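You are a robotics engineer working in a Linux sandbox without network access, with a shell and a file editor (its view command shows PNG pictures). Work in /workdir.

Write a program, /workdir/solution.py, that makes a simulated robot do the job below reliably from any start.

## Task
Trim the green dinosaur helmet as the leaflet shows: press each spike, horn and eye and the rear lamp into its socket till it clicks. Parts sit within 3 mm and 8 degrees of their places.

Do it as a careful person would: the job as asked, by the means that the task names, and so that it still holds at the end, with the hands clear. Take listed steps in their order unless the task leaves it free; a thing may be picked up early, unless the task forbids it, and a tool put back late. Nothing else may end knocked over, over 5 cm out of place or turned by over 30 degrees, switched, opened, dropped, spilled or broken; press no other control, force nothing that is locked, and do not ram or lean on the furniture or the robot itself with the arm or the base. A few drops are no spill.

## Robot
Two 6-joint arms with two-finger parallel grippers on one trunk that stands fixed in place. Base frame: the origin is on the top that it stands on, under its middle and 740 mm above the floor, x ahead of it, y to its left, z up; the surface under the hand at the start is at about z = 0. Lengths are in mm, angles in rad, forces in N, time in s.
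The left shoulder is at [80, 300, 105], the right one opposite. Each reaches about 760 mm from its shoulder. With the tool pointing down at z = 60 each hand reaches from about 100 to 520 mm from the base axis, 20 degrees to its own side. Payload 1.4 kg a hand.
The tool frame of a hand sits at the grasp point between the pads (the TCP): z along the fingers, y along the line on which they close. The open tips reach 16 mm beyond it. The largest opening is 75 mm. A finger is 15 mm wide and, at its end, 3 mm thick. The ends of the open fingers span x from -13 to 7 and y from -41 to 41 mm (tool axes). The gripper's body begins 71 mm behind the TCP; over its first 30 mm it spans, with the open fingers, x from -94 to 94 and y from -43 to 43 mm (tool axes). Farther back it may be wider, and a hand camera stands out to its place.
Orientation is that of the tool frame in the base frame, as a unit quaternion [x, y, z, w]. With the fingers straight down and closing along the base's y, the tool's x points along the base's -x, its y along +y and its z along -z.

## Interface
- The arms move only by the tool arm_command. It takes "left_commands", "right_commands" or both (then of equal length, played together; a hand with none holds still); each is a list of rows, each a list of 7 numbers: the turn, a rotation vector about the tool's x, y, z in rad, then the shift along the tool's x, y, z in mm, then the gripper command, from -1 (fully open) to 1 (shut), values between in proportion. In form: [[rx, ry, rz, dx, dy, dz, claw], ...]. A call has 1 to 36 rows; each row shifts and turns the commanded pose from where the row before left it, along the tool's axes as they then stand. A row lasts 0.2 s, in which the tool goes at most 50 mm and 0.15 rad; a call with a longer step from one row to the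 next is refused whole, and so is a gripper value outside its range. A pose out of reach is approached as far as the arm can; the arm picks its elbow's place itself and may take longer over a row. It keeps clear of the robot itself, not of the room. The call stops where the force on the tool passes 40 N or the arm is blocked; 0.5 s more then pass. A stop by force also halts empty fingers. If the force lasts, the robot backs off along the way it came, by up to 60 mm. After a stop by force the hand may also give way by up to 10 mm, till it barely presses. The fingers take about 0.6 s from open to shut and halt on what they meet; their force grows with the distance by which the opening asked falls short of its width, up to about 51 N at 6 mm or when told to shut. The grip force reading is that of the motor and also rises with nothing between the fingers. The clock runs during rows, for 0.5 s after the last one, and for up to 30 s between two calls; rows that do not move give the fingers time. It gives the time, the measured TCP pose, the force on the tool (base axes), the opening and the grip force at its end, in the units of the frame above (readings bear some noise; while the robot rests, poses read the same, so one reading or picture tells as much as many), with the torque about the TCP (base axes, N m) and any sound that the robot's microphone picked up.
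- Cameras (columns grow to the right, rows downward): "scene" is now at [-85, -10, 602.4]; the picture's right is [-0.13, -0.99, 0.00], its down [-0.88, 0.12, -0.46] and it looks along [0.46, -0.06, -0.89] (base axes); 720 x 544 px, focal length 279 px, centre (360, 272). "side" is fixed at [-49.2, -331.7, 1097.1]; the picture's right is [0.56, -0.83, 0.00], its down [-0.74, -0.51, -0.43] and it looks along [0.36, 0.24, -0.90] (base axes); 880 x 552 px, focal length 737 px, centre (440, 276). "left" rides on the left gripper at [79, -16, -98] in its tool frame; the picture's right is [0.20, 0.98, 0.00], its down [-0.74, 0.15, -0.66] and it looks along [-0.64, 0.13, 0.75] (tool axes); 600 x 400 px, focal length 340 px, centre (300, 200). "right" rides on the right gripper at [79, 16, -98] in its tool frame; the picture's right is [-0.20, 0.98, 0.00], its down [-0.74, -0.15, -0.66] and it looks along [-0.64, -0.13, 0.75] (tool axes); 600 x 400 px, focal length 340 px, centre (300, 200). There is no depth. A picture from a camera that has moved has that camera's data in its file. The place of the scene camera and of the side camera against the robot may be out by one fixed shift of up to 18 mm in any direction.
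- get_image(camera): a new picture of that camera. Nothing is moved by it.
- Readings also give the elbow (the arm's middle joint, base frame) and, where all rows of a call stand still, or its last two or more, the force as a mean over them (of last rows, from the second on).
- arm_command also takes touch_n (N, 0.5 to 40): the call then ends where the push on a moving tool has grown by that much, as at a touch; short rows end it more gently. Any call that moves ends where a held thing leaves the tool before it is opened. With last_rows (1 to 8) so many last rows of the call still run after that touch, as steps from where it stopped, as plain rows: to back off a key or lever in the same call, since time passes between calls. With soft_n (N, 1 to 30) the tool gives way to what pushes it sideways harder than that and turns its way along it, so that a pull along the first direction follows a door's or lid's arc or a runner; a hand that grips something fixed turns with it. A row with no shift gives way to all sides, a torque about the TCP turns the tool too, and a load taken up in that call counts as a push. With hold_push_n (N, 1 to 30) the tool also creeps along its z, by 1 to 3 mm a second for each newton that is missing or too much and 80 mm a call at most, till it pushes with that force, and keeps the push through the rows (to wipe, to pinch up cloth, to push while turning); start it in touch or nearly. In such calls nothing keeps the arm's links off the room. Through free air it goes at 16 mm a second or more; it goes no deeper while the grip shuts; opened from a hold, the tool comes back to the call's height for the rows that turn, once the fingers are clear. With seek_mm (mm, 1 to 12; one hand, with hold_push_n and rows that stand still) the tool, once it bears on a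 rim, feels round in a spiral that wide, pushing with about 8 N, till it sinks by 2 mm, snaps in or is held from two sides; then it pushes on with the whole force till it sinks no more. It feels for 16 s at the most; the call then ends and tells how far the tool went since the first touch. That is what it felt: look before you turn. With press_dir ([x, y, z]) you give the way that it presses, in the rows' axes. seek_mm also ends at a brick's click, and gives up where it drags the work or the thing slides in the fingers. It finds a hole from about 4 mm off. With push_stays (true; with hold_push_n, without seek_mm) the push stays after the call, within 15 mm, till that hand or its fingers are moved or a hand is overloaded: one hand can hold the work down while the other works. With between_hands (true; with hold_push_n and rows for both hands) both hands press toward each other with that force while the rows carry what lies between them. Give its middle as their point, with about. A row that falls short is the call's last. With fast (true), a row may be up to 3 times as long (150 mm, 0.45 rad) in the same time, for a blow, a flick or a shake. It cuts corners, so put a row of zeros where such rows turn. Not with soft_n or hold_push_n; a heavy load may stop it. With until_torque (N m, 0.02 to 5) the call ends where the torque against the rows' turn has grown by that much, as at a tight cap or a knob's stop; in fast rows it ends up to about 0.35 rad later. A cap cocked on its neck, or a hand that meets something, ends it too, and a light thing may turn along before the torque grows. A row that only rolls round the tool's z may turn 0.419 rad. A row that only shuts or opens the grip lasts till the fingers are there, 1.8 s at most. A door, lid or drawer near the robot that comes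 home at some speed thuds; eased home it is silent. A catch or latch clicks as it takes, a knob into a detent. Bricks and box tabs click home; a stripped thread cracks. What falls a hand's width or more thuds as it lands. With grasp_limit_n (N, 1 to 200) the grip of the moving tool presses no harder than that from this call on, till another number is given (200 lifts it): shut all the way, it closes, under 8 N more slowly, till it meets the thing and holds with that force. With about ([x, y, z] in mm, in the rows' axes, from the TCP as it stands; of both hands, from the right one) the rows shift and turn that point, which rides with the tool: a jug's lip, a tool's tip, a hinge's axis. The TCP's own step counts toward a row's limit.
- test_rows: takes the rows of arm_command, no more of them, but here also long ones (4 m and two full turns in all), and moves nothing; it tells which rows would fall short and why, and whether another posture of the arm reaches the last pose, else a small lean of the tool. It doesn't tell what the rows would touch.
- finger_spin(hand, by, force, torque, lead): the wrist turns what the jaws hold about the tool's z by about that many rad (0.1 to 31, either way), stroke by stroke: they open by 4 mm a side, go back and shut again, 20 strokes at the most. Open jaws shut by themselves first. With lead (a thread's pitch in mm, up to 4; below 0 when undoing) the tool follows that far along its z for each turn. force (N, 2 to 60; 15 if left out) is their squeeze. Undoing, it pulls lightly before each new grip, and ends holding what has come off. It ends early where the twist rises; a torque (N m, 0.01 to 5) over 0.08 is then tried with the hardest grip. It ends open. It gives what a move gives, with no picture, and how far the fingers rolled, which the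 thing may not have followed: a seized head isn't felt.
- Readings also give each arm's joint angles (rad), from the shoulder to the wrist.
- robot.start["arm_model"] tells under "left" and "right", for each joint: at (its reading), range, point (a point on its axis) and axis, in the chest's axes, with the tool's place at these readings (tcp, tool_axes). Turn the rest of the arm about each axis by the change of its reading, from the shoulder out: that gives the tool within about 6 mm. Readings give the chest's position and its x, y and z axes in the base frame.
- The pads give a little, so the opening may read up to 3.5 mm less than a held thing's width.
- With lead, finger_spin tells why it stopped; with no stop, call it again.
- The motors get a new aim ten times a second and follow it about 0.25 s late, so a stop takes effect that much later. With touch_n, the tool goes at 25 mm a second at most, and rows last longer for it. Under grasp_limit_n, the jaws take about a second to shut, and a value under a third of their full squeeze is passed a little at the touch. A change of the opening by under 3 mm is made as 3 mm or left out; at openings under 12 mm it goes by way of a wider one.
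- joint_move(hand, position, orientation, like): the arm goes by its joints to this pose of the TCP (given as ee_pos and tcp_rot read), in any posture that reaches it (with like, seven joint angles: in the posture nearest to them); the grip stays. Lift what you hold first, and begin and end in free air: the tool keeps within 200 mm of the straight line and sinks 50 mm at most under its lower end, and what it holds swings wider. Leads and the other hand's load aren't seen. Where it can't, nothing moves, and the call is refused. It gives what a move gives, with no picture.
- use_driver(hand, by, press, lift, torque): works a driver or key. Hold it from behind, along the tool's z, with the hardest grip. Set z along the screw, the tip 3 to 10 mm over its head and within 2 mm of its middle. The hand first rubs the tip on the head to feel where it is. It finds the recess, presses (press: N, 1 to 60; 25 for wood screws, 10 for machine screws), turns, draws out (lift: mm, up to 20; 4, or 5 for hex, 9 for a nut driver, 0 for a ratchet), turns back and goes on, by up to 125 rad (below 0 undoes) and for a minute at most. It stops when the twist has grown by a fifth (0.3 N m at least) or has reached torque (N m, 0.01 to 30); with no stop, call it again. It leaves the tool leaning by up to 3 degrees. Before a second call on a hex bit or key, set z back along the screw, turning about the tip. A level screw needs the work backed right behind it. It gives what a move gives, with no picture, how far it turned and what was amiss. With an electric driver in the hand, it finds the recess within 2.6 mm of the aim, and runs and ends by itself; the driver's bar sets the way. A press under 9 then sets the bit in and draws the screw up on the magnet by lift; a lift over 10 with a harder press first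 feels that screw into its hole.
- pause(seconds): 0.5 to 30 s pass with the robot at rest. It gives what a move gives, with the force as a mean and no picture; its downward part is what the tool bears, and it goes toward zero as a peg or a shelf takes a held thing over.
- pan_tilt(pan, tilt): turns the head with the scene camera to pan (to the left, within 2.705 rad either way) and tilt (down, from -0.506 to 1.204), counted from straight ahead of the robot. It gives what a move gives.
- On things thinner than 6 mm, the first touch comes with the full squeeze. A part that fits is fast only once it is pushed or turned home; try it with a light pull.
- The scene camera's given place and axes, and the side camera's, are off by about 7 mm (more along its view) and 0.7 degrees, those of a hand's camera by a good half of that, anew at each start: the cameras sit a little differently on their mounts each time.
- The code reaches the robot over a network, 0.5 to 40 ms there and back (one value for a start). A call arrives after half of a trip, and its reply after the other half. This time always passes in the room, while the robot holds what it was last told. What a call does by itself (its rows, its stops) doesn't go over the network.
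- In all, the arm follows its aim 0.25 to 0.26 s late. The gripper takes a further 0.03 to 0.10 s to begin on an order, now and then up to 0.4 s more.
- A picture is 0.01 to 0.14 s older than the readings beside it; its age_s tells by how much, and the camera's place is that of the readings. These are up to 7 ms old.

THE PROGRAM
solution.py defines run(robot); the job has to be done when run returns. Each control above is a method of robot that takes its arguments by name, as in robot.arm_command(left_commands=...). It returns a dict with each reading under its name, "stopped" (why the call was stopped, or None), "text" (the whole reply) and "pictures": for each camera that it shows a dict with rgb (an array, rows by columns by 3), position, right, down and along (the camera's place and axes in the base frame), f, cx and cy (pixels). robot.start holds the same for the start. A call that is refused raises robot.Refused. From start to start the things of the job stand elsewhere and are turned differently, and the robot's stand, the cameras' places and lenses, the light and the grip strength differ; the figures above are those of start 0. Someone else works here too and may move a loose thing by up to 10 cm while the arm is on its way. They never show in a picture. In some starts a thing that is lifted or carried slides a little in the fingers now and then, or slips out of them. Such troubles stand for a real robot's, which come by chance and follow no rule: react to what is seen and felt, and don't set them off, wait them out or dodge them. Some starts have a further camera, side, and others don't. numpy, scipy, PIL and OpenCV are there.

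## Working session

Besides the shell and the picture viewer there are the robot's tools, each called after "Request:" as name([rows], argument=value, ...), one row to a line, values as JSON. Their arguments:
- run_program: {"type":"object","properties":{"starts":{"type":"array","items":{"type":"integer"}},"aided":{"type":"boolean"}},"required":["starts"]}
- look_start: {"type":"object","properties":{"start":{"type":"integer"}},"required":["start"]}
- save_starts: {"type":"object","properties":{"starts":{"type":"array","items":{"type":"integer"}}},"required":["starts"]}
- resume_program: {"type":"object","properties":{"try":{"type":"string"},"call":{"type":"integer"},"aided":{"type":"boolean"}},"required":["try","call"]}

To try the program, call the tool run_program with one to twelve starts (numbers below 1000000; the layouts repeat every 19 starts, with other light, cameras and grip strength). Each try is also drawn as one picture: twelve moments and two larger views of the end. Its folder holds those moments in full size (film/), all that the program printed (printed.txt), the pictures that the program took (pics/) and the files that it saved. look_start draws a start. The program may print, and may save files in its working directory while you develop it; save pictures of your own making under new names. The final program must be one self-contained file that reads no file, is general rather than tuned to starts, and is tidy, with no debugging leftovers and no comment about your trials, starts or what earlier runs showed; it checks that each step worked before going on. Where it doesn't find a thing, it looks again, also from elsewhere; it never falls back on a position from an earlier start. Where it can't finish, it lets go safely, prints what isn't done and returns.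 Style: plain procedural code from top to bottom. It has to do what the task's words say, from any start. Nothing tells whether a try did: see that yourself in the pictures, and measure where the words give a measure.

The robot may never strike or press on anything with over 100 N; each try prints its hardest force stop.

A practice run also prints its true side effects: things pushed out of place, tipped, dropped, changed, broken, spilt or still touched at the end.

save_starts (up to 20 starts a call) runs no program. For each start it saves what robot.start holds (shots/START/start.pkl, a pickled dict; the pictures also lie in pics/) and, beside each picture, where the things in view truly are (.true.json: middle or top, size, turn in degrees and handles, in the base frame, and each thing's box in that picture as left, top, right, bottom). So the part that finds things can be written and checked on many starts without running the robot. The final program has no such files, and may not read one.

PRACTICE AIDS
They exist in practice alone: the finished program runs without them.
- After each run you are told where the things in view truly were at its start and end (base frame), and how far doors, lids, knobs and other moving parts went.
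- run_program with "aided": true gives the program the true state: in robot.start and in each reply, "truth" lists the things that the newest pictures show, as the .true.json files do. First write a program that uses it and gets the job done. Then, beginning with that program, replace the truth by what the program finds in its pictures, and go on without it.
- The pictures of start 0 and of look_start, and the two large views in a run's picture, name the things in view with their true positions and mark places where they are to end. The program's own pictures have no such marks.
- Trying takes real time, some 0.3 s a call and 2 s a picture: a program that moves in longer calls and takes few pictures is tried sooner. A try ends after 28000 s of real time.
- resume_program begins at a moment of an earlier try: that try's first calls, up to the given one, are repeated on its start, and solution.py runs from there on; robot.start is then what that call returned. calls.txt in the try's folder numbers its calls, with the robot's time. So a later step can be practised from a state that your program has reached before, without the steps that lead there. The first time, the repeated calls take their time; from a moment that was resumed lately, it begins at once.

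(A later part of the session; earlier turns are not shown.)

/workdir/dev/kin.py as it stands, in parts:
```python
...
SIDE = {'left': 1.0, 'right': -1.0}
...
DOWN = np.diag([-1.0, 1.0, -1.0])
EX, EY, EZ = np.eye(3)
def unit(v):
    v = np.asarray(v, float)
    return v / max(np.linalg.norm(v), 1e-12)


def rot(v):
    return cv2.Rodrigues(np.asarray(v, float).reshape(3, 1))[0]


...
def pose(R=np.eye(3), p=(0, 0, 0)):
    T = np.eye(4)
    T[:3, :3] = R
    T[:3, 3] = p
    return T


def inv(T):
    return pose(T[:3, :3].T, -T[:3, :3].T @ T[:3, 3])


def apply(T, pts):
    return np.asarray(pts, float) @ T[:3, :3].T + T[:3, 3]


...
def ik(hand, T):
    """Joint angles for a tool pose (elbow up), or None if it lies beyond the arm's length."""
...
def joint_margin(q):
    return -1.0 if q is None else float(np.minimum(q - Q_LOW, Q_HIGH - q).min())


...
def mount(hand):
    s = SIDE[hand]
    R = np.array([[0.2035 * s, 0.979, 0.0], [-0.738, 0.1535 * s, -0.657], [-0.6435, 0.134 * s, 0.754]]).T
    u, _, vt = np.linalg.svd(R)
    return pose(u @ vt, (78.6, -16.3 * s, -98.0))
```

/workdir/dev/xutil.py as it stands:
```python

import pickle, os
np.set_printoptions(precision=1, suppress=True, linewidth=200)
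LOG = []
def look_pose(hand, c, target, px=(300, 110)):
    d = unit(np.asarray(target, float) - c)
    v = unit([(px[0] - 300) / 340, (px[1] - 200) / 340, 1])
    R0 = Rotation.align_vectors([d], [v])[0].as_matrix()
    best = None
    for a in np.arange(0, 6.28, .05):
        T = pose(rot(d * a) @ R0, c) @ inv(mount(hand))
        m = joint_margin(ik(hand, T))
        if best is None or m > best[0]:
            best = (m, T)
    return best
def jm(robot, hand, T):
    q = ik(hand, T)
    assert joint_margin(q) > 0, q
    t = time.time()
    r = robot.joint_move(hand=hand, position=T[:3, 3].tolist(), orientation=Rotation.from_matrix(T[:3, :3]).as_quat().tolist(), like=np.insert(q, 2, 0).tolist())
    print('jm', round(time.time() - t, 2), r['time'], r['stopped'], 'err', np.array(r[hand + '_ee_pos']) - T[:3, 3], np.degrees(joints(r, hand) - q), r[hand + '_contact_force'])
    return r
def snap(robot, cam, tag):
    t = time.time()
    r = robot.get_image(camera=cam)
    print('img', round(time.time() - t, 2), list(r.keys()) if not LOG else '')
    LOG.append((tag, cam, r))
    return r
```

```bash
cd /workdir; ls runs/003_start0 runs/003_start0/pics | head -40; sed -n 17,55p runs/003_start0/printed.txt; head -5 runs/003_start0/calls.txt; python3 -c "
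import pickle,cv2,numpy as np,glob
f=glob.glob('runs/003_start0/**/log.pkl',recursive=True)[0]
L=pickle.load(open(f,'rb'))
ims=[r['pictures'][c]['rgb'][:,:,::-1] for t,c,r in L if t=='h']
cv2.imwrite('v/a.png',np.vstack([np.hstack(ims[i*3:i*3+3]) for i in range(3)]))
"
```

```text
runs/003_start0:
calls.txt
film
film.png
log.pkl
pics
printed.txt
solution.py

runs/003_start0/pics:
000_left.json
000_left.png
000_right.json
000_right.png
000_scene.json
000_scene.png
000_side.json
000_side.png
038_scene.json
038_scene.png
042_right.json
042_right.png
044_right.json
044_right.png
047_right.json
047_right.png
049_right.json
049_right.png
052_left.json
052_left.png
054_left.json
054_left.png
057_left.json
057_left.png
059_left.json
059_left.png
061_left.json
061_left.png
right_joint angles: [-0.405, 0.147, 0.0, 1.536, 1.457, 1.571, -0.393]
right_elbow: [113.9, -323.1, 366.1]
left joints allow a turn about the tool's z of: [2.094, -2.094]
right joints allow a turn about the tool's z of: [2.618, -1.745]
chest position: [0.1, -0.1, 105.1]
chest axes: [[1.0, 0.0, 0.0], [0.0, 1.0, 0.0], [0.0, 0.0, 1.0]]
head pan, tilt: [-0.133, 1.093]
[]
[300.5, -420.9, 158.0] 1.7
[300.6, -420.9, 158.0] 2.4
0 1 [300.6, -420.8, 158.0] [-0.6, 0.3, -1.8] [-0.403, 0.147, 0.0, 1.536, 1.456, 1.571, -0.393] 3.1 0.41
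0 1 [300.3, -421.2, 158.0] [0.1, -0.2, -0.4] [-0.405, 0.147, 0.0, 1.538, 1.456, 1.571, -0.393] 3.8 0.5
0 1 [299.2, -421.4, 157.6] [2.2, -0.5, 0.8] [-0.407, 0.143, 0.0, 1.541, 1.456, 1.571, -0.393] 4.5 0.62
0 1 [296.7, -421.5, 157.3] [1.3, -0.2, 0.4] [-0.41, 0.138, 0.0, 1.552, 1.456, 1.571, -0.396] 5.2 0.62
0 1 [295.4, -421.4, 157.8] [2.6, -1.0, 0.6] [-0.412, 0.131, 0.0, 1.555, 1.454, 1.571, -0.398] 5.9 1.42
0 -1 [295.2, -421.3, 157.6] [0.0, 0.4, 0.5] [-0.412, 0.131, 0.0, 1.557, 1.456, 1.571, -0.398] 6.6 0.61
0 -1 [295.3, -421.2, 157.6] [-1.0, 0.3, -0.8] [-0.41, 0.133, 0.0, 1.555, 1.456, 1.571, -0.398] 7.3 0.6
0 -1 [295.9, -420.9, 157.9] [-1.5, 0.6, -0.9] [-0.408, 0.133, 0.0, 1.553, 1.456, 1.571, -0.398] 8.0 0.59
0 -1 [298.8, -421.3, 158.4] [-1.8, 0.8, -1.2] [-0.407, 0.14, 0.0, 1.543, 1.456, 1.571, -0.398] 8.8 0.5
0 -1 [300.4, -421.8, 159.1] [-1.4, -0.2, -1.2] [-0.407, 0.147, 0.0, 1.532, 1.459, 1.571, -0.398] 9.5 0.57
1 1 [300.9, -420.7, 159.0] [-0.3, -0.6, 1.1] [-0.401, 0.145, 0.0, 1.532, 1.459, 1.571, -0.394] 10.2 0.53
1 1 [301.4, -419.3, 159.0] [-1.5, -0.7, -0.2] [-0.396, 0.147, 0.0, 1.532, 1.459, 1.571, -0.391] 10.9 0.62
1 1 [302.3, -417.5, 159.2] [0.4, -0.6, -0.4] [-0.389, 0.147, 0.0, 1.532, 1.459, 1.571, -0.384] 11.6 1.2
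1 1 [302.6, -416.3, 158.8] [-0.4, -0.2, 1.2] [-0.386, 0.147, 0.0, 1.532, 1.459, 1.571, -0.38] 12.3 0.46
1 1 [303.5, -414.0, 159.0] [-0.1, -1.0, 0.8] [-0.379, 0.147, 0.0, 1.532, 1.459, 1.571, -0.374] 13.0 0.48
1 -1 [303.3, -414.6, 159.1] [-0.1, -1.8, -0.3] [-0.38, 0.147, 0.0, 1.532, 1.459, 1.571, -0.374] 13.7 0.45
1 -1 [302.9, -415.5, 159.0] [1.2, 0.5, 0.1] [-0.384, 0.147, 0.0, 1.532, 1.459, 1.571, -0.374] 14.4 0.44
1 -1 [302.7, -416.0, 159.2] [0.1, 1.0, 0.0] [-0.386, 0.147, 0.0, 1.532, 1.459, 1.571, -0.375] 15.1 0.44
1 -1 [302.2, -417.2, 159.1] [-0.5, 0.0, -1.2] [-0.391, 0.147, 0.0, 1.532, 1.459, 1.571, -0.377] 15.8 0.41
1 -1 [301.0, -419.8, 159.1] [-0.9, 0.1, -1.2] [-0.4, 0.147, 0.0, 1.532, 1.459, 1.571, -0.386] 16.5 0.44
2 1 [301.3, -419.8, 159.0] [-0.5, 0.2, -0.2] [-0.4, 0.147, 0.0, 1.532, 1.457, 1.571, -0.386] 17.2 1.04
2 1 [301.3, -419.8, 158.0] [0.7, 0.2, -0.1] [-0.4, 0.147, 0.0, 1.536, 1.454, 1.571, -0.386] 17.9 0.54
2 1 [301.2, -420.0, 156.1] [0.1, 0.7, 0.6] [-0.4, 0.147, 0.0, 1.545, 1.449, 1.571, -0.386] 18.6 0.45
2 1 [301.3, -419.8, 153.8] [0.2, -0.6, 1.0] [-0.4, 0.147, 0.0, 1.553, 1.44, 1.571, -0.386] 19.4 0.45
2 1 [301.0, -419.8, 151.2] [-0.3, 0.7, 0.8] [-0.4, 0.147, 0.0, 1.564, 1.431, 1.571, -0.386] 20.1 0.43
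2 -1 [300.9, -419.8, 151.2] [-0.4, 0.4, 0.0] [-0.4, 0.147, 0.0, 1.564, 1.433, 1.571, -0.386] 20.8 0.41
2 -1 [300.6, -419.9, 151.4] [-0.9, 0.2, -1.9] [-0.4, 0.147, 0.0, 1.564, 1.435, 1.571, -0.387] 21.5 0.42
2 -1 [301.1, -420.1, 153.7] [-1.0, 0.4, -1.1] [-0.4, 0.147, 0.0, 1.553, 1.44, 1.571, -0.387] 22.2 0.45
2 -1 [301.0, -419.9, 155.6] [-0.7, 1.3, -1.0] [-0.4, 0.147, 0.0, 1.546, 1.447, 1.571, -0.387] 22.9 1.11
1 1.0 s arm_command
2 1.7 s arm_command
3 2.4 s arm_command
4 3.1 s arm_command
5 3.8 s arm_command
```

View /workdir/v/a.png

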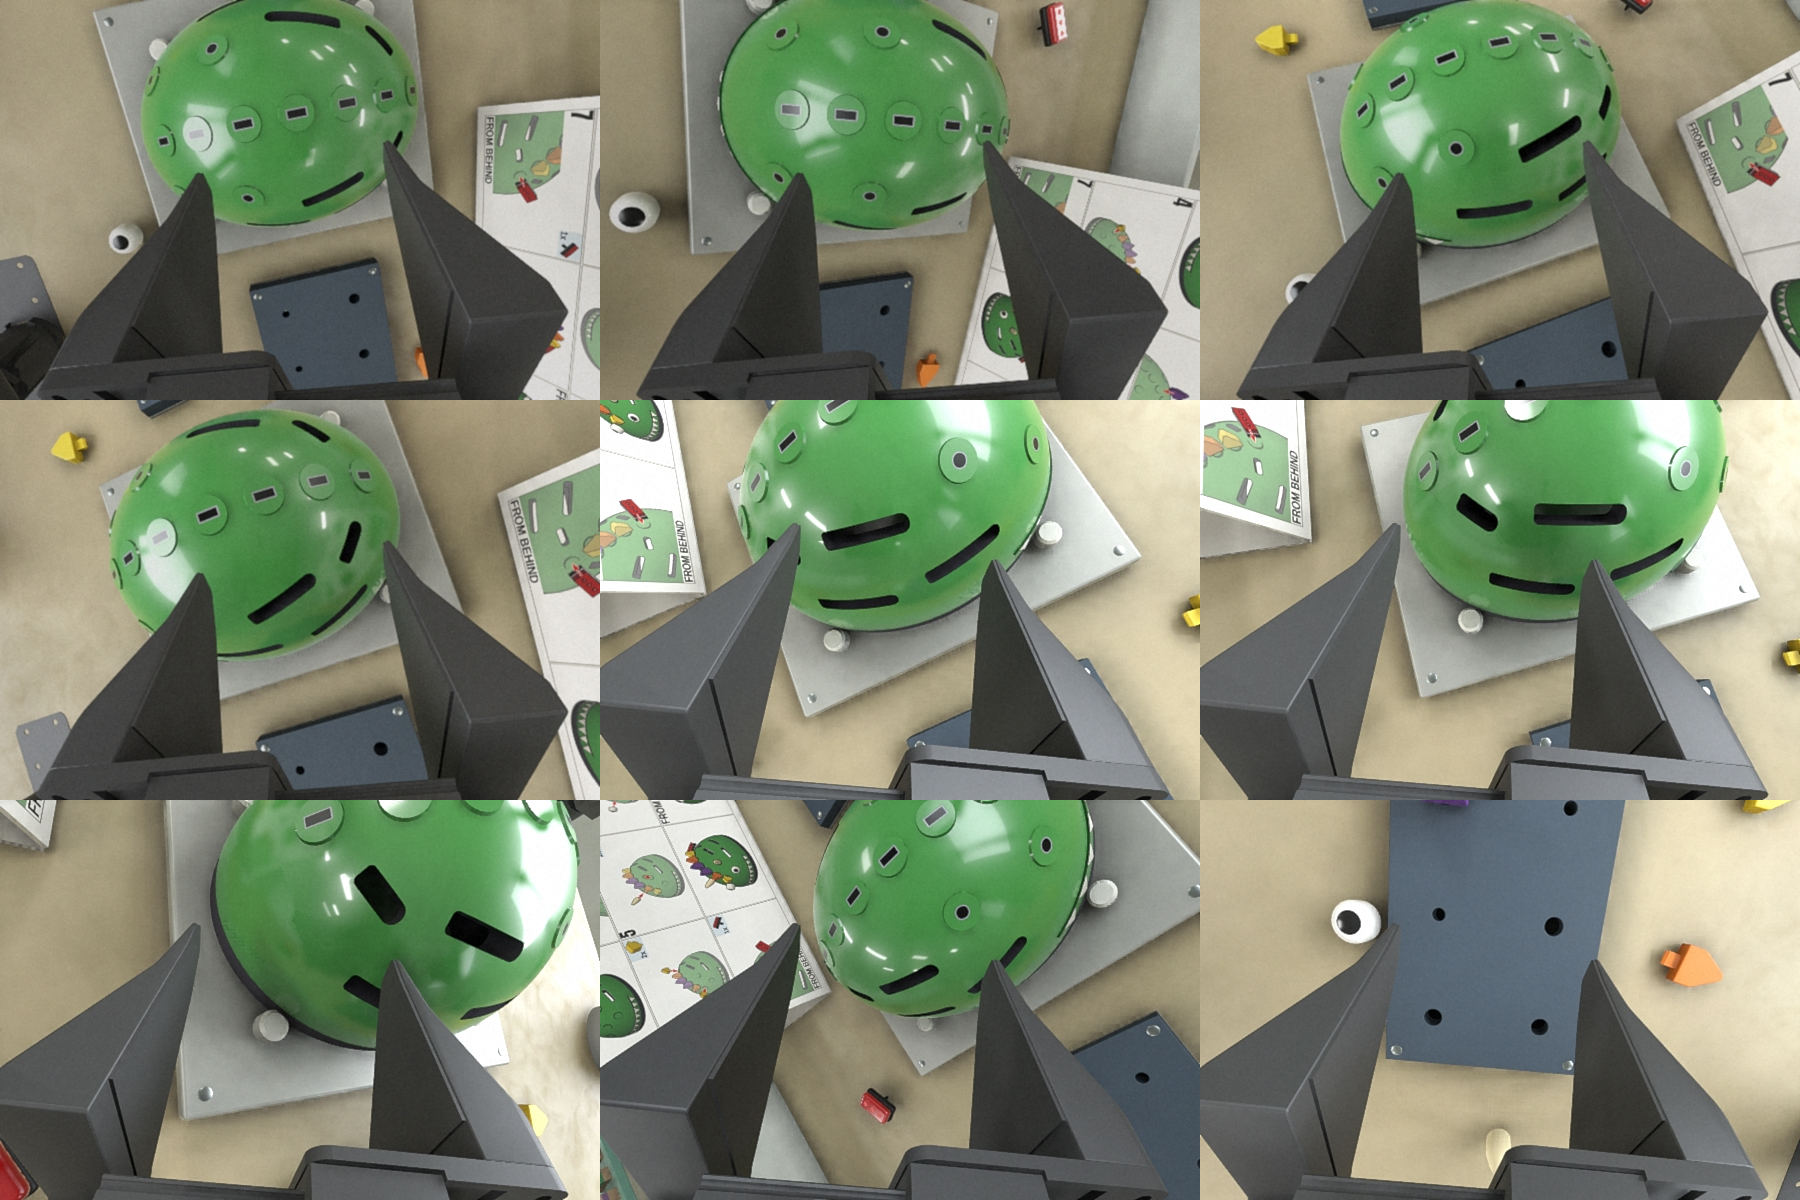

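```bash
cd /workdir/dev && cat > exp2.py <<'E'
def orbit(hand, t, dist, els, azs, px=(300, 130), zmin=45):
    out = []
    for el in els:
        for az in azs:
            c = np.array(t) + dist * np.array([np.cos(np.radians(el)) * np.cos(np.radians(az)), np.cos(np.radians(el)) * np.sin(np.radians(az)), np.sin(np.radians(el))])
            best = None
            d = unit(np.asarray(t, float) - c)
            v = unit([(px[0] - 300) / 340, (px[1] - 200) / 340, 1])
            R0 = Rotation.align_vectors([d], [v])[0].as_matrix()
            for a in np.arange(0, 6.28, .05):
                T = pose(rot(d * a) @ R0, c) @ inv(mount(hand))
                m = joint_margin(ik(hand, T))
                pts = apply(T, [(x, y, z) for x, y, z in [(0, 41, 16), (0, -41, 16), (-90, 90, -71), (-90, -90, -71), (0, 90, -71), (0, -90, -71), (100, 0, -100), (-80, 0, -240)]])
                hl = (((pts - (370, -120, 15)) / (150, 125, 160)) ** 2).sum(1).min()
                if pts[:, 2].min() < zmin or hl < 1 or pts[:, 0].max() > 600: continue
                if m > .03 and (best is None or m > best[0]):
                    best = (m, T)
            if best: out.append((hand, best[1]))
    return out
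def plan():
    P = []
    P += [('small',) + v for v in orbit('left', (209, 52, 6), 150, [88], [0], zmin=15)]
    P += [('small',) + v for v in orbit('left', (209, 52, 6), 150, [55], [90, 180, 0], zmin=15)]
    P += [('medium',) + v for v in orbit('left', (229, 168, 6), 150, [88], [0], zmin=15)]
    P += [('medium',) + v for v in orbit('left', (229, 168, 6), 150, [55], [90, 180, 270], zmin=15)]
    P += [('tall',) + v for v in orbit('left', (408, 80, 33), 150, [20, 40], [90, 135, 180], zmin=30)]
    P += [('eye',) + v for v in orbit('left', (460, 160, 16), 160, [20, 40], [90, 180], zmin=30)]
    P += [('horn',) + v for v in orbit('left', (351, 320, 25), 170, [15, 30], [180, 90], zmin=20)]
    P += [('lamp',) + v for v in orbit('left', (585, 2, 15), 170, [20, 35, 60], [110, 140], zmin=25)]
    P += [('horn2',) + v for v in orbit('right', (396, -596, 9), 150, [88, 60], [90], zmin=15)]
    return P
def run(robot):
    home = {h: pose(rot(EY * -.7) @ DOWN, (330, 330 * SIDE[h], 300)) for h in SIDE}
    for h in SIDE: jm(robot, h, home[h])
    last = None
    for tag, h, T in plan():
        if last is not None:
            jm(robot, last[0], home[last[0]])
        U = T.copy(); U[2, 3] += 70
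        if joint_margin(ik(h, U)) > 0: jm(robot, h, U)
        jm(robot, h, T); snap(robot, h, tag)
        if joint_margin(ik(h, U)) > 0: jm(robot, h, U)
        last = (h,)
    for h in SIDE: jm(robot, h, home[h])
    jm(robot, 'right', pose(rot(EY * -1.0) @ DOWN, (450, -370, 170)))
    snap(robot, 'right', 'leaf')
    jm(robot, 'right', pose(rot(EY * -.8) @ DOWN, (470, -370, 130)))
    snap(robot, 'right', 'leaf')
    jm(robot, 'right', home['right'])
    pickle.dump(LOG, open('log.pkl', 'wb'))
E
cat kin.py xutil.py exp2.py > ../solution.py; cd ..; python3 -c "
from solution import *
for tag,h,T in plan(): print(tag,T[:3,3],T[:3,2],ik(h,T))
"; python3 -c "
import cv2,numpy as np
a=cv2.imread('shots/0/pics/000_side.png')[0:160,200:360]
b=cv2.imread('shots/17/pics/000_side.png')[0:160,520:680]
c=cv2.imread('shots/1/pics/000_side.png')
d=cv2.imread('shots/5/pics/000_side.png')
cv2.imwrite('v/a.png',np.vstack([cv2.resize(np.hstack([a,b]),(1760,880),interpolation=cv2.INTER_CUBIC),np.hstack([c,d])]))"
```

```text
small [202.5  49.5  38.5] [ 0.1 -0.1 -1. ] [ 1.2  0.1  2.1  0.8  1.7 -0.8]
small [211.3  59.3  38.4] [ 0.1 -0.2 -1. ] [0.9 0.  2.2 0.8 1.6 1. ]
small [206.6  44.9  38.4] [-0.1  0.2 -1. ] [ 1.2  0.3  1.9  1.2  1.5 -1.9]
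medium [224.6 165.   38.9] [ 0.1 -0.1 -1. ] [ 0.9 -0.2  2.4  0.9  1.6 -1.1]
medium [231.6 174.3  38.6] [ 0.1 -0.1 -1. ] [ 0.5 -0.2  2.3  0.8  1.5  0.5]
medium [234.6 170.7  38.7] [-0.1  0.1 -1. ] [ 0.5 -0.   2.2  1.1  1.6  1.6]
tall [408.7  96.3  62. ] [-0.  -0.7 -0.8] [ 0.4  0.3  1.8  0.8  0.9 -1.3]
tall [402.6  98.6  60. ] [ 0.3 -0.6 -0.7] [ 0.3  0.2  2.   0.3  1.1 -0.2]
tall [391.8  79.6  62. ] [ 0.7  0.  -0.8] [0.7 0.2 2.  0.4 2.  0.4]
tall [403.6  85.6  65.5] [ 0.1 -0.4 -0.9] [ 0.6  0.3  1.7  0.8  1.3 -1.3]
tall [394.1  76.9  63.1] [ 0.5 -0.1 -0.9] [ 0.8  0.3  1.9  0.6  1.8 -0.7]
tall [399.9  92.9  62.6] [ 0.4 -0.3 -0.9] [0.4 0.2 2.  0.5 1.5 0.8]
eye [461.8 185.7  48.4] [-0.  -0.7 -0.8] [ 0.1  0.5  1.5  1.1  0.9 -1.6]
eye [434.4 159.6  48.5] [ 0.7  0.  -0.8] [0.5 0.2 2.1 0.3 1.9 0.1]
eye [457.8 173.1  55.2] [ 0.  -0.4 -0.9] [ 0.3  0.4  1.6  1.   1.2 -1.5]
eye [446.  168.2  54. ] [ 0.4 -0.2 -0.9] [0.3 0.3 1.8 0.6 1.5 0.4]
horn [312.3 330.5  55.1] [ 0.7 -0.2 -0.6] [-0.5 -0.5  2.7  0.3  1.  -0.1]
horn [322.3 325.8  65.7] [ 0.5 -0.1 -0.8] [-0.2 -0.3  2.4  0.6  1.3 -0.2]
horn [357.  348.7  65.7] [-0.1 -0.5 -0.8] [-0.3  0.4  1.7  1.4  1.1 -1.9]
lamp [564.5   6.8  60.5] [ 0.4 -0.  -0.9] [ 0.7  1.   0.8  1.   1.8 -1.6]
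horn2 [ 376.7 -605.    34.5] [ 0.4  0.2 -0.9] [-1.   0.6  1.5  0.9  1.1  1.4]
horn2 [ 386.6 -600.4   40.6] [ 0.2 -0.1 -1. ] [-0.9  0.6  1.3  1.   1.4  0.9]
```

View /workdir/v/a.png

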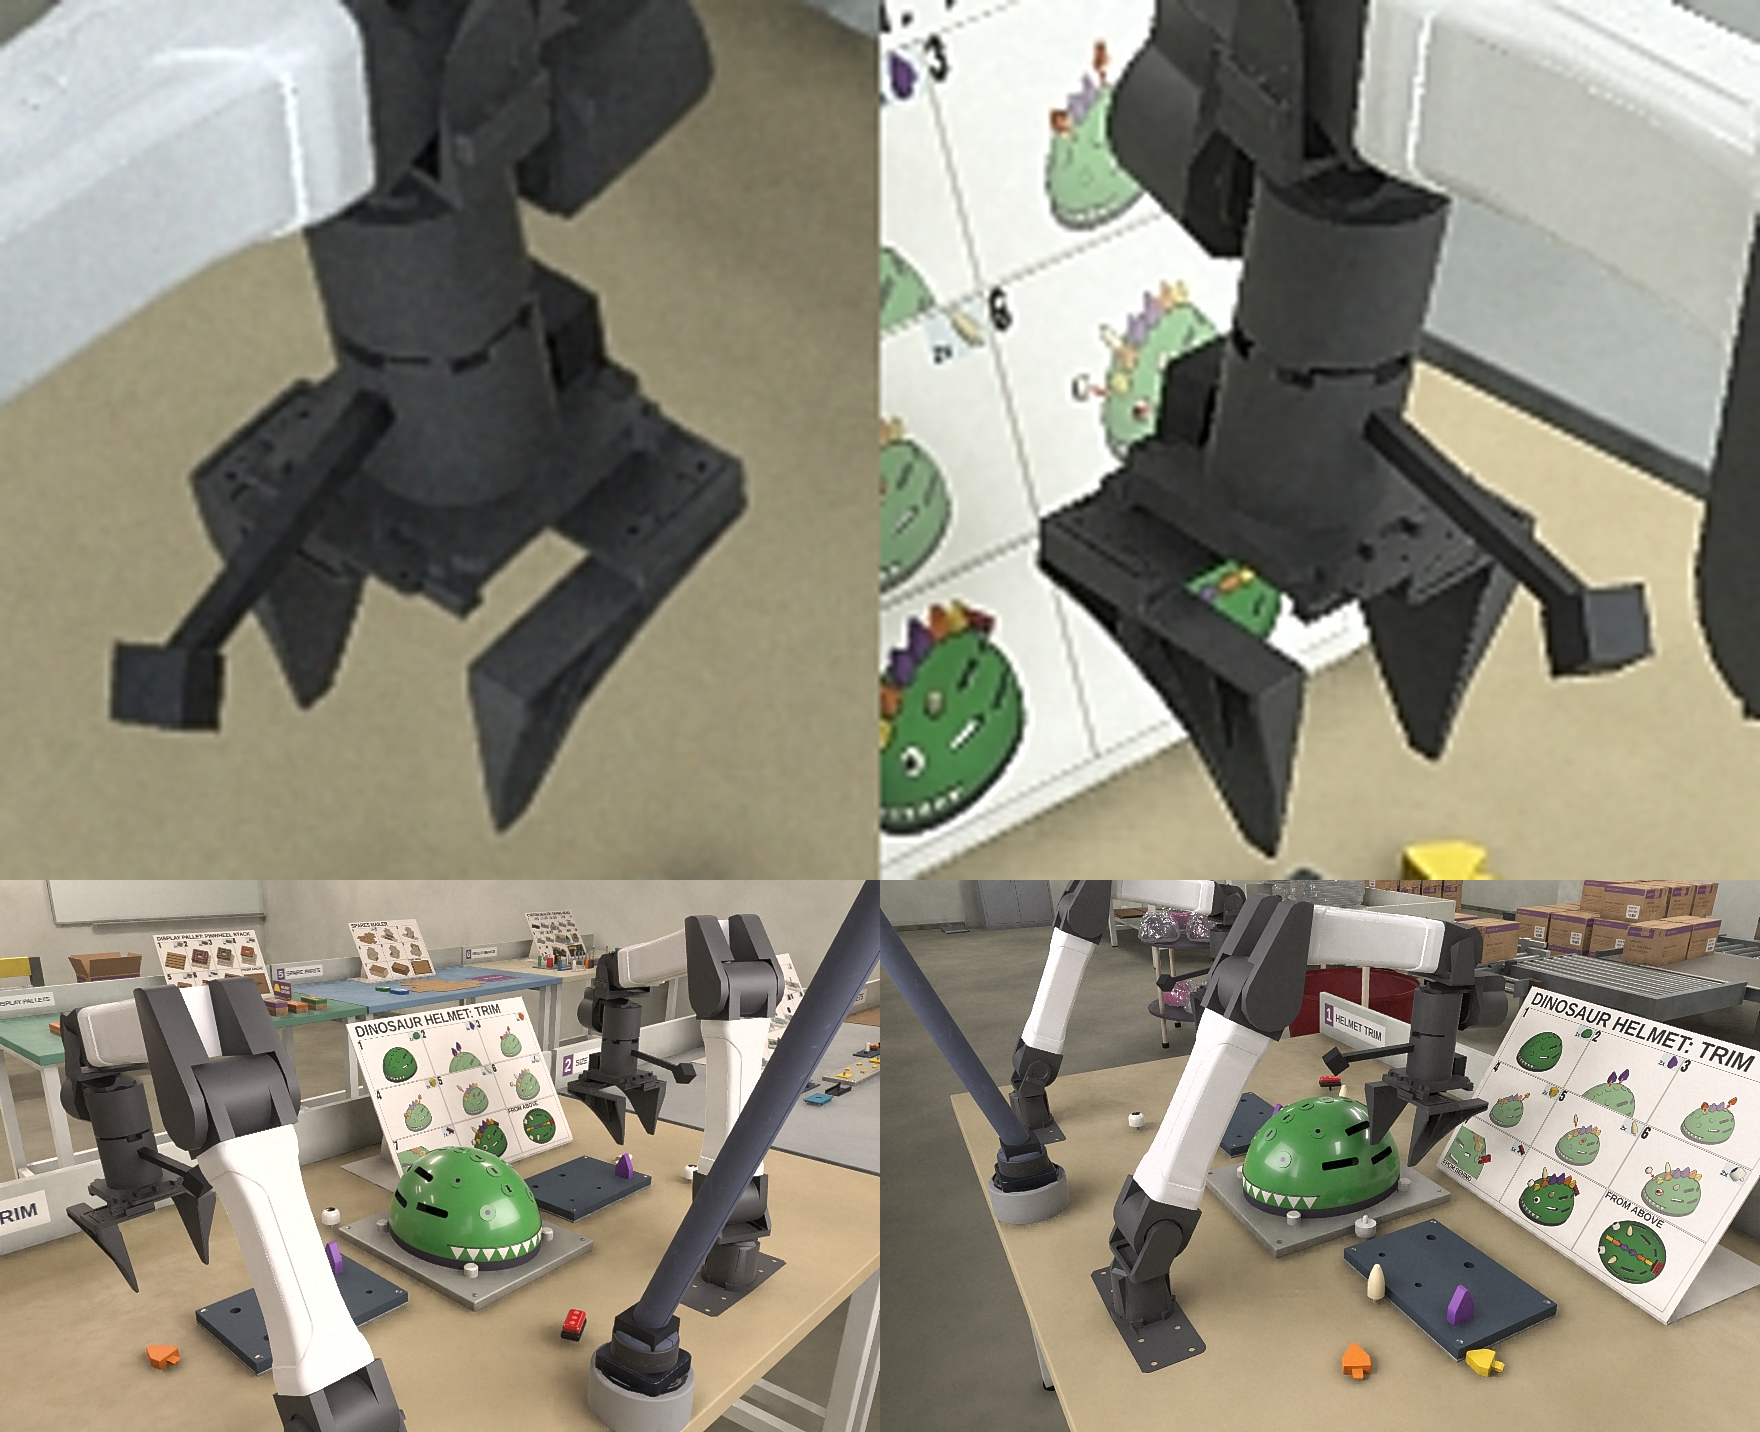

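```bash
cd /workdir/dev && python3 - <<'E'
s=open('exp2.py').read()
s=s.replace("""    jm(robot, 'right', home['right'])
    pickle""","""    jm(robot, 'right', home['right'])
    for roll in (0, 1.57, -1.57):
        T = pose(rot(EZ * .7) @ rot(EY * -.9) @ DOWN @ rot(EZ * roll), (330, -80, 300))
        if joint_margin(ik('right', T)) < 0: print('skip'); continue
        r = jm(robot, 'right', T)
        LOG.append(('gpose', None, r))
        mid = apply(T, (-30, 0, -90))
        for c in ((130, 160, 380), (330, 190, 420)):
            m, V = look_pose('left', np.array(c, float), mid, (300, 140))
            print(m, V[:3, 3])
            if m > 0:
                jm(robot, 'left', V); snap(robot, 'left', 'grip')
        snap(robot, 'side', 'grip'); snap(robot, 'scene', 'grip')
        jm(robot, 'left', home['left'])
    pickle""")
open('exp2.py','w').write(s)
E
cat kin.py xutil.py exp2.py > ../solution.py
```

```text
(no output)
```

Request:
run_program(starts=[0], aided=true)

```text
start 0: the program ran to its end; ended at 114 s after 138 calls; force stops 0; side effects: none; picture: runs/004_start0/film.png
truly, at the start (base frame, mm): small spike middle [209.0, 52.0, 6.0], turned -146.0 degrees; medium spike middle [483.0, -426.0, 6.0], turned -139.0 degrees; tall spike middle [408.0, 80.0, 33.0], turned -90.0 degrees; tall spike middle [333.0, -460.0, 33.0], turned -90.0 degrees; medium spike middle [229.0, 168.0, 6.0], turned -156.0 degrees; small spike middle [349.0, -539.0, 6.0], turned -91.0 degrees; dinosaur horn middle [351.0, 320.0, 25.0], turned -135.0 degrees; dinosaur horn middle [396.0, -596.0, 9.0], turned 42.0 degrees; dinosaur eye middle [460.0, 160.0, 16.0], turned -68.0 degrees; dinosaur eye middle [198.0, -202.0, 16.0], turned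 125.0 degrees; rear lamp middle [585.0, 2.0, 15.0], turned -62.0 degrees; dinosaur helmet middle [370.0, -120.0, 78.0], turned -90.0 degrees; leaflet middle [643.0, -367.0, 133.0], turned -96.0 degrees
truly, at the end (base frame, mm): small spike middle [209.0, 52.0, 6.0], turned -146.0 degrees; medium spike middle [483.0, -426.0, 6.0], turned -139.0 degrees; tall spike middle [408.0, 80.0, 33.0], turned -90.0 degrees; tall spike middle [333.0, -460.0, 33.0], turned -90.0 degrees; medium spike middle [229.0, 168.0, 6.0], turned -156.0 degrees; small spike middle [349.0, -539.0, 6.0], turned -91.0 degrees; dinosaur horn middle [351.0, 320.0, 25.0], turned -135.0 degrees; dinosaur horn middle [396.0, -596.0, 9.0], turned 42.0 degrees; dinosaur eye middle [460.0, 160.0, 16.0], turned -68.0 degrees; dinosaur eye middle [198.0, -202.0, 16.0], turned 125.0 degrees; rear lamp middle [585.0, 2.0, 15.0], turned -62.0 degrees; dinosaur helmet middle [370.0, -120.0, 78.0], turned -90.0 degrees
.9 None err [-3.5 -0.9 -2.9] [-0.4 -0.4  1.1 -0.8  0.4 -0.2] [-0.3, 0.8, -0.2]
jm 0.66 86.7 None err [-1.2 -3.7  6.1] [-0.3 -0.6 -0.5  0.3  0.4 -0.2] [0.1, -0.9, 0.6]
img 1.14 
jm 0.62 87.6 None err [ -2.2   0.  -10. ] [-0.2  0.8  0.8 -0.6  0.4 -0.1] [0.2, 1.4, -1.7]
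jm 0.8 88.8 None err [ 3.  -0.2  4.4] [-0.2 -0.2 -0.3 -1.  -0.3  0.5] [-0.4, 0.4, -0.6]
jm 0.95 90.1 None err [-3.1 -0.1 -2. ] [-0.2 -0.2  0.7 -0.1  0.3 -0.4] [-1.0, 2.0, -1.9]
jm 0.72 91.0 None err [-1.4 -4.   7.1] [-0.3 -0.6 -0.6  0.4  0.4 -0.6] [0.1, -1.8, 0.7]
img 0.83 
jm 0.7 91.9 None err [-2.9 -0.2 -4.9] [-0.2  0.1  1.  -0.5  0.4 -0.4] [-1.5, 2.0, -1.8]
jm 1.04 92.6 None err [1.5 1.3 2.1] [-0.1  0.  -0.3 -0.3  0.1 -0.4] [0.1, 0.7, 0.2]
jm 1.18 93.9 None err [ 2.9 -0.1  6.9] [-0.3 -0.1 -1.  -0.6 -0.7  0.2] [0.6, -0.4, 0.3]
jm 1.04 95.0 None err [1.1 0.6 7.3] [ 0.1 -0.3 -1.   0.6  0.1  0.4] [0.7, 0.6, 1.1]
img 1.18 
jm 0.57 95.9 None err [-2.3  0.1 -0.5] [-0.2 -0.7  1.  -0.7 -0.2  0.6] [-1.0, 0.3, -0.7]
img 0.8 
jm 0.96 97.0 None err [ 0.8 -0.6  2.1] [-0.5 -0.7  0.5 -1.  -0.8 -0.4] [-0.6, -0.4, -1.6]
jm 1.37 98.2 None err [-1.4 -1.6  2.8] [-0.2 -0.4 -0.3  0.4 -0.3 -0.4] [-0.1, 1.6, 1.0]
0.5759903988135299 [206.4  59.5 389.9]
jm 0.72 99.3 None err [2.8 0.7 1. ] [-0.3  0.2 -0.5  0.2  0.4 -0.2] [0.7, -0.4, 2.5]
img 0.99 
0.49781517603442493 [299.   67.3 413.9]
jm 1.31 100.8 None err [ 0.   0.1 -1.9] [-0.3 -0.2  0.6 -0.4 -0.7  0.4] [0.3, 0.4, -1.8]
img 0.95 
img 1.2 
img 0.91 
jm 0.9 102.1 None err [ 2.1 -1.5  4.8] [ 0.1 -0.4 -0.3 -0.7 -0.5 -0.3] [-0.1, 0.2, -0.6]
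jm 0.75 103.3 None err [ 0.   0.6 -0.8] [ 0.3  0.5 -0.7  0.7  0.5 -0.4] [0.1, 1.0, 1.2]
0.5376508455969076 [203.2  56.6 380.6]
jm 0.68 104.4 None err [2.9 0.4 0.1] [-0.1  0.4 -0.5  0.2  0.6 -0.3] [0.7, -0.1, 1.5]
img 0.89 
0.4722099565386382 [302.7  66.9 407.4]
jm 0.87 105.8 None err [ 0.4  0.5 -2.3] [-0.1 -0.1  0.4 -0.  -0.3  0.2] [-0.7, 0.7, -2.6]
img 0.74 
img 1.1 
img 0.83 
jm 1.01 107.2 None err [ 1.5 -1.7  4.1] [ 0.3  0.  -0.7 -0.2 -0.3 -0.3] [-0.1, -0.2, 0.4]
jm 1.12 108.9 None err [ 0.2  0.  -0.9] [-0.1  0.2 -0.2  0.2  0.   0.5] [0.6, -0.3, -0.1]
0.5167740115217898 [170.6  40.  379. ]
jm 1.29 110.8 None err [-0.2 -1.6 -1.5] [-0.2  0.3 -0.3  0.3 -0.6  0.3] [0.4, 0.1, 0.4]
img 0.94 
0.3345458766484839 [285.3  72.5 404.3]
jm 1.01 112.3 None err [ 0.6 -1.2 -2.6] [ 0.2 -0.1  0.6 -0.5  0.4  0.2] [0.2, -0.1, 0.3]
img 1.07 
img 1.06 
img 0.96 
jm 0.74 113.7 None err [ 1.  -1.2  4. ] [-0.  -0.1 -0.6 -0.1 -0.7 -0.4] [-0.3, 0.5, -0.9]
```

```bash
cd /workdir; cat > dev/ana.py <<'E'
import sys;sys.path.insert(0,'/workdir/dev')
import pickle,cv2,numpy as np,glob,json
np.set_printoptions(precision=2,suppress=True,linewidth=180)
def load(run): return pickle.load(open(glob.glob(f'/workdir/runs/{run}*/log.pkl')[0],'rb'))
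def sheet(ims,cols,path='/workdir/v/a.png'):
    h=max(i.shape[0] for i in ims);w=max(i.shape[1] for i in ims)
    rows=(len(ims)+cols-1)//cols
    S=np.zeros((rows*h,cols*w,3),np.uint8)
    for k,i in enumerate(ims):
        S[k//cols*h:k//cols*h+i.shape[0],k%cols*w:k%cols*w+i.shape[1]]=i
    cv2.imwrite(path,S[:,:,::-1])
def crop(im,c,r,z):
    M=np.array([[z,0,z*(r-c[0])],[0,z,z*(r-c[1])]],float)
    return cv2.warpAffine(im,M,(int(2*r*z),int(2*r*z)),flags=cv2.INTER_CUBIC)
def label(im,t):
    im=np.ascontiguousarray(im).copy();cv2.putText(im,str(t),(4,16),0,.55,(0,0,0),3);cv2.putText(im,str(t),(4,16),0,.55,(255,255,0),1);return im
E
python3 -c "
from dev.ana import *
L=load('004')
ims=[label(crop(r['pictures'][c]['rgb'],(300,130),85,1.9),f'{i} {t}') for i,(t,c,r) in enumerate(L) if t not in ('leaf','grip','gpose')]
sheet(ims,6)
ims=[label(r['pictures'][c]['rgb'][::-1,::-1],f'{i} {t}') for i,(t,c,r) in enumerate(L) if t in ('leaf','grip') and c in('left','right')]
sheet(ims,3,'v/b.png')
"
```

```text
(no output)
```

View /workdir/v/a.png

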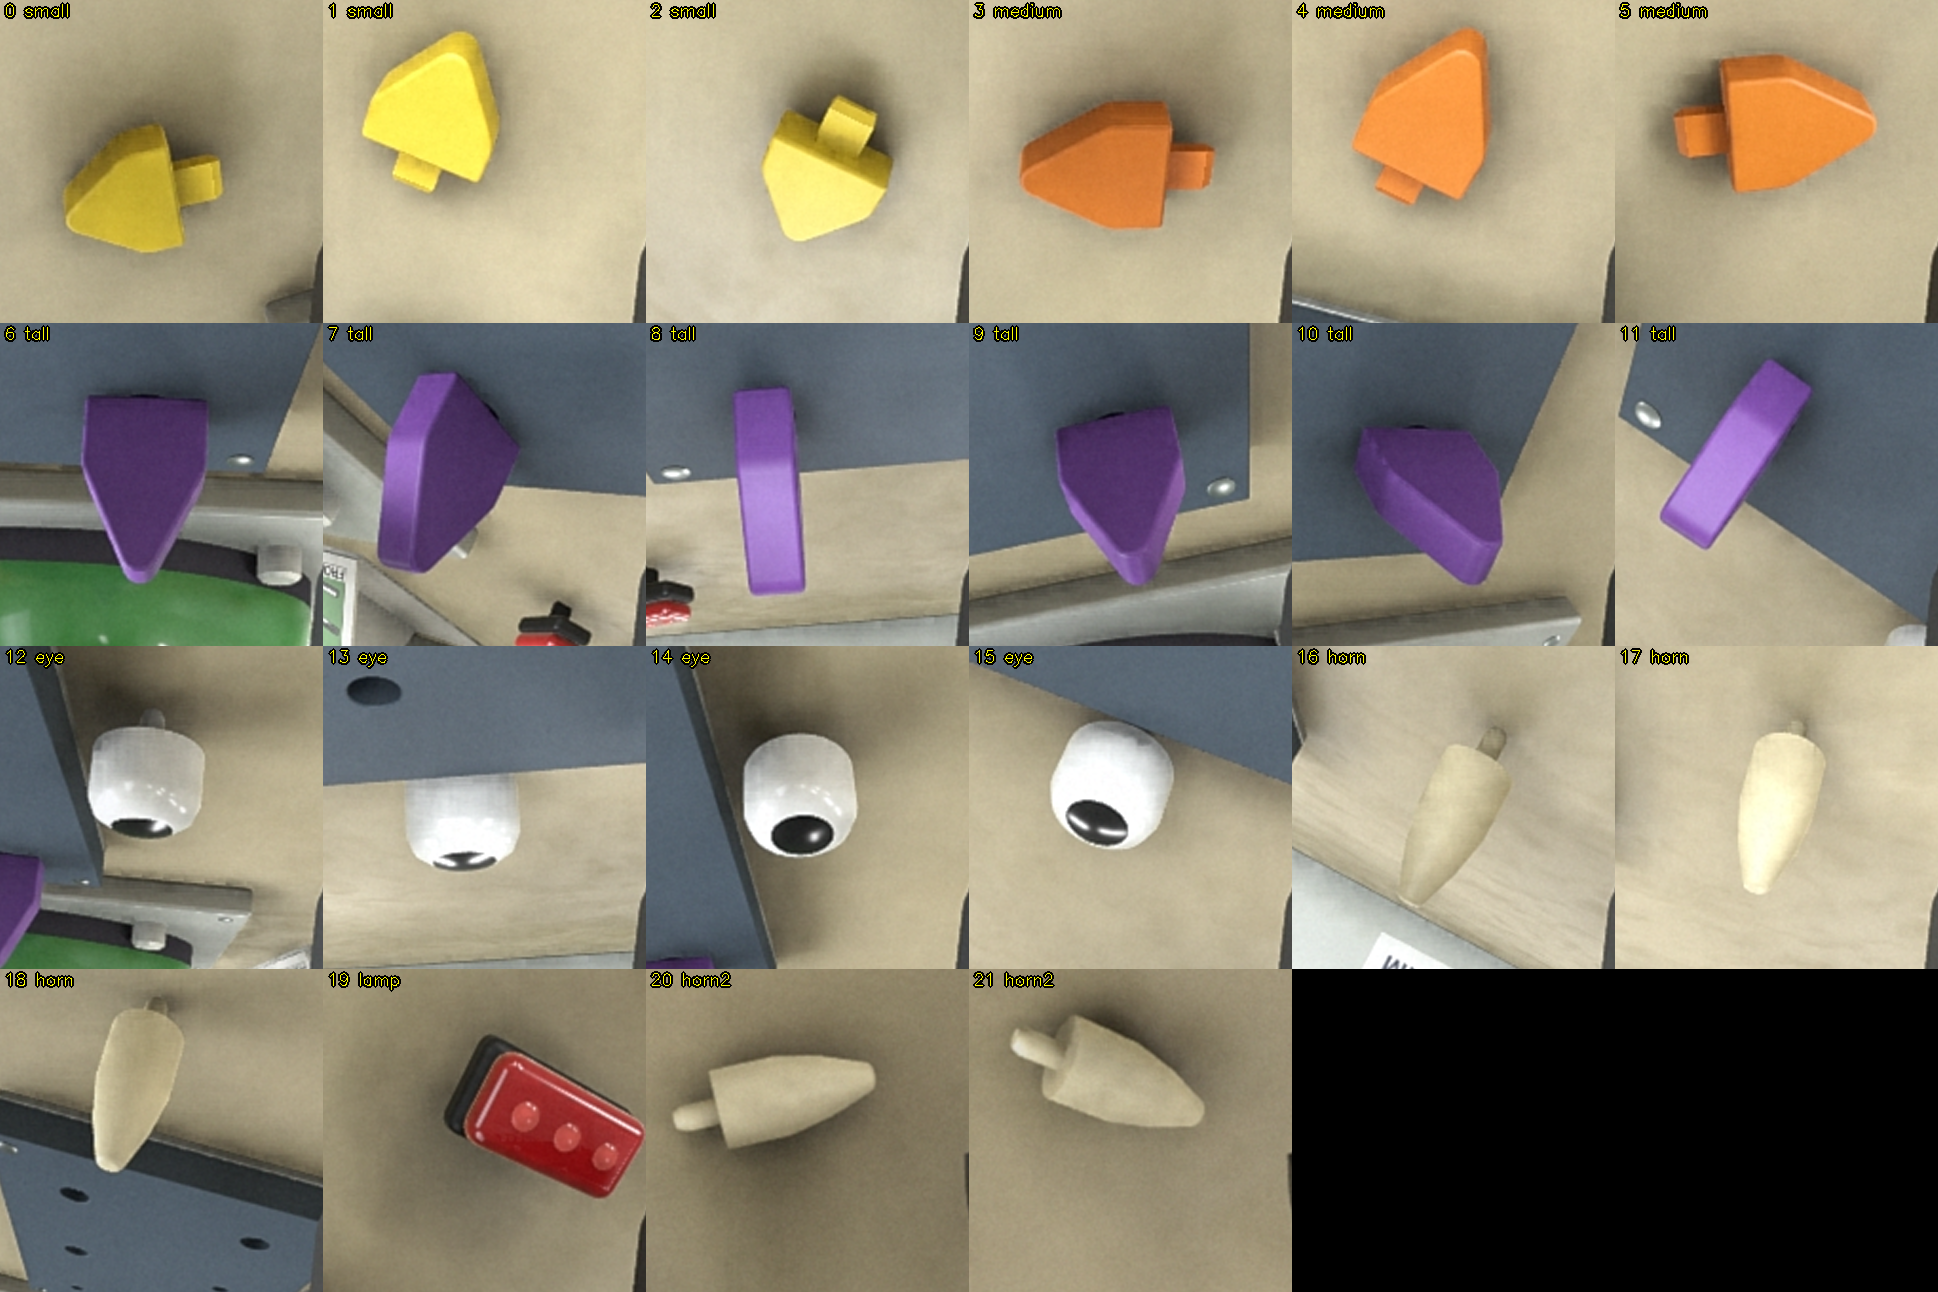

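View /workdir/v/b.png

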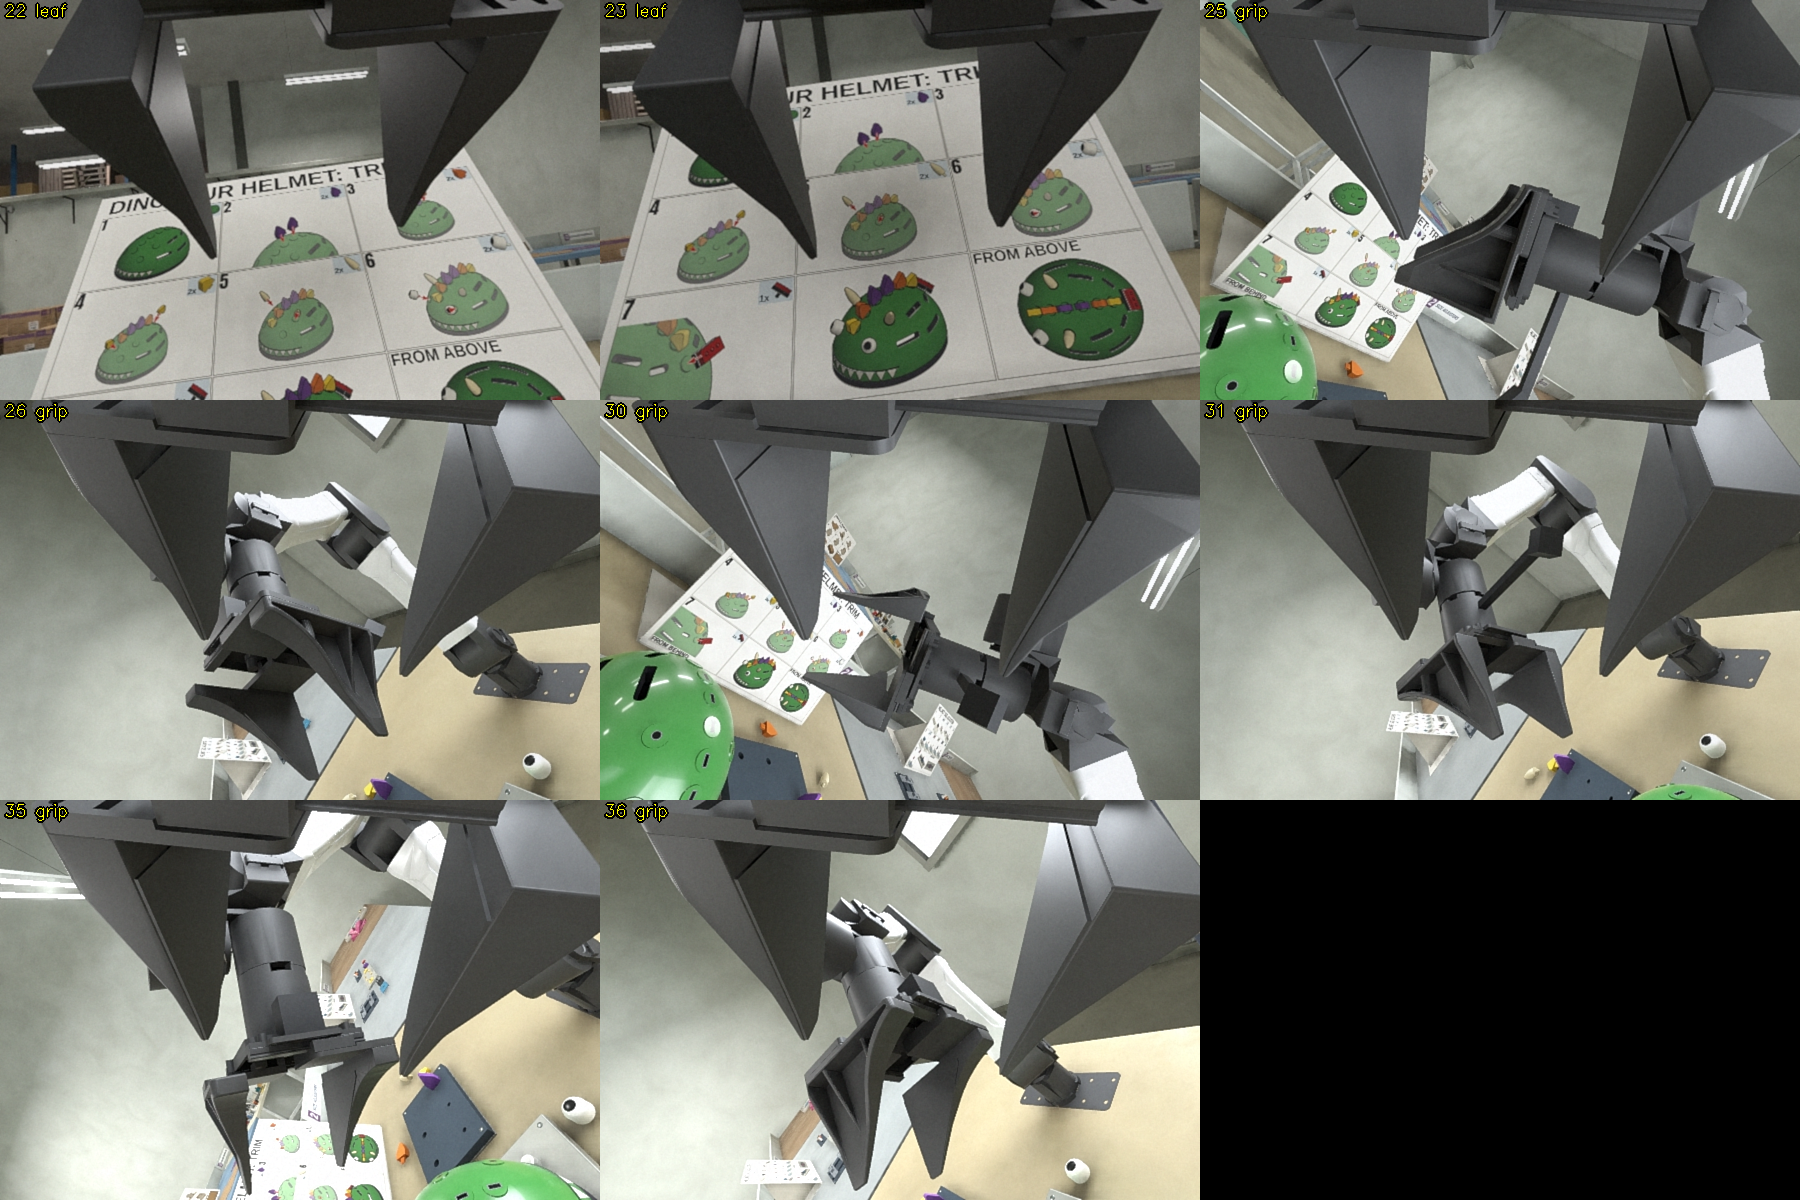

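```bash
cd /workdir; python3 -c "
from dev.ana import *
L=load('004')
g=lambda i:np.ascontiguousarray(L[i][2]['pictures'][L[i][1]]['rgb'][::-1,::-1])
b=lambda im:np.clip(im*1.4,0,255).astype(np.uint8)
sheet([b(crop(g(23),(485,310),75,4)),b(crop(g(23),(290,325),75,4)),b(crop(g(23),(80,335),75,4)),b(crop(g(25),(300,270),120,2.5)),b(crop(g(30),(300,260),120,2.5)),b(crop(g(35),(300,280),120,2.5))],3)
"
```

```text
(no output)
```

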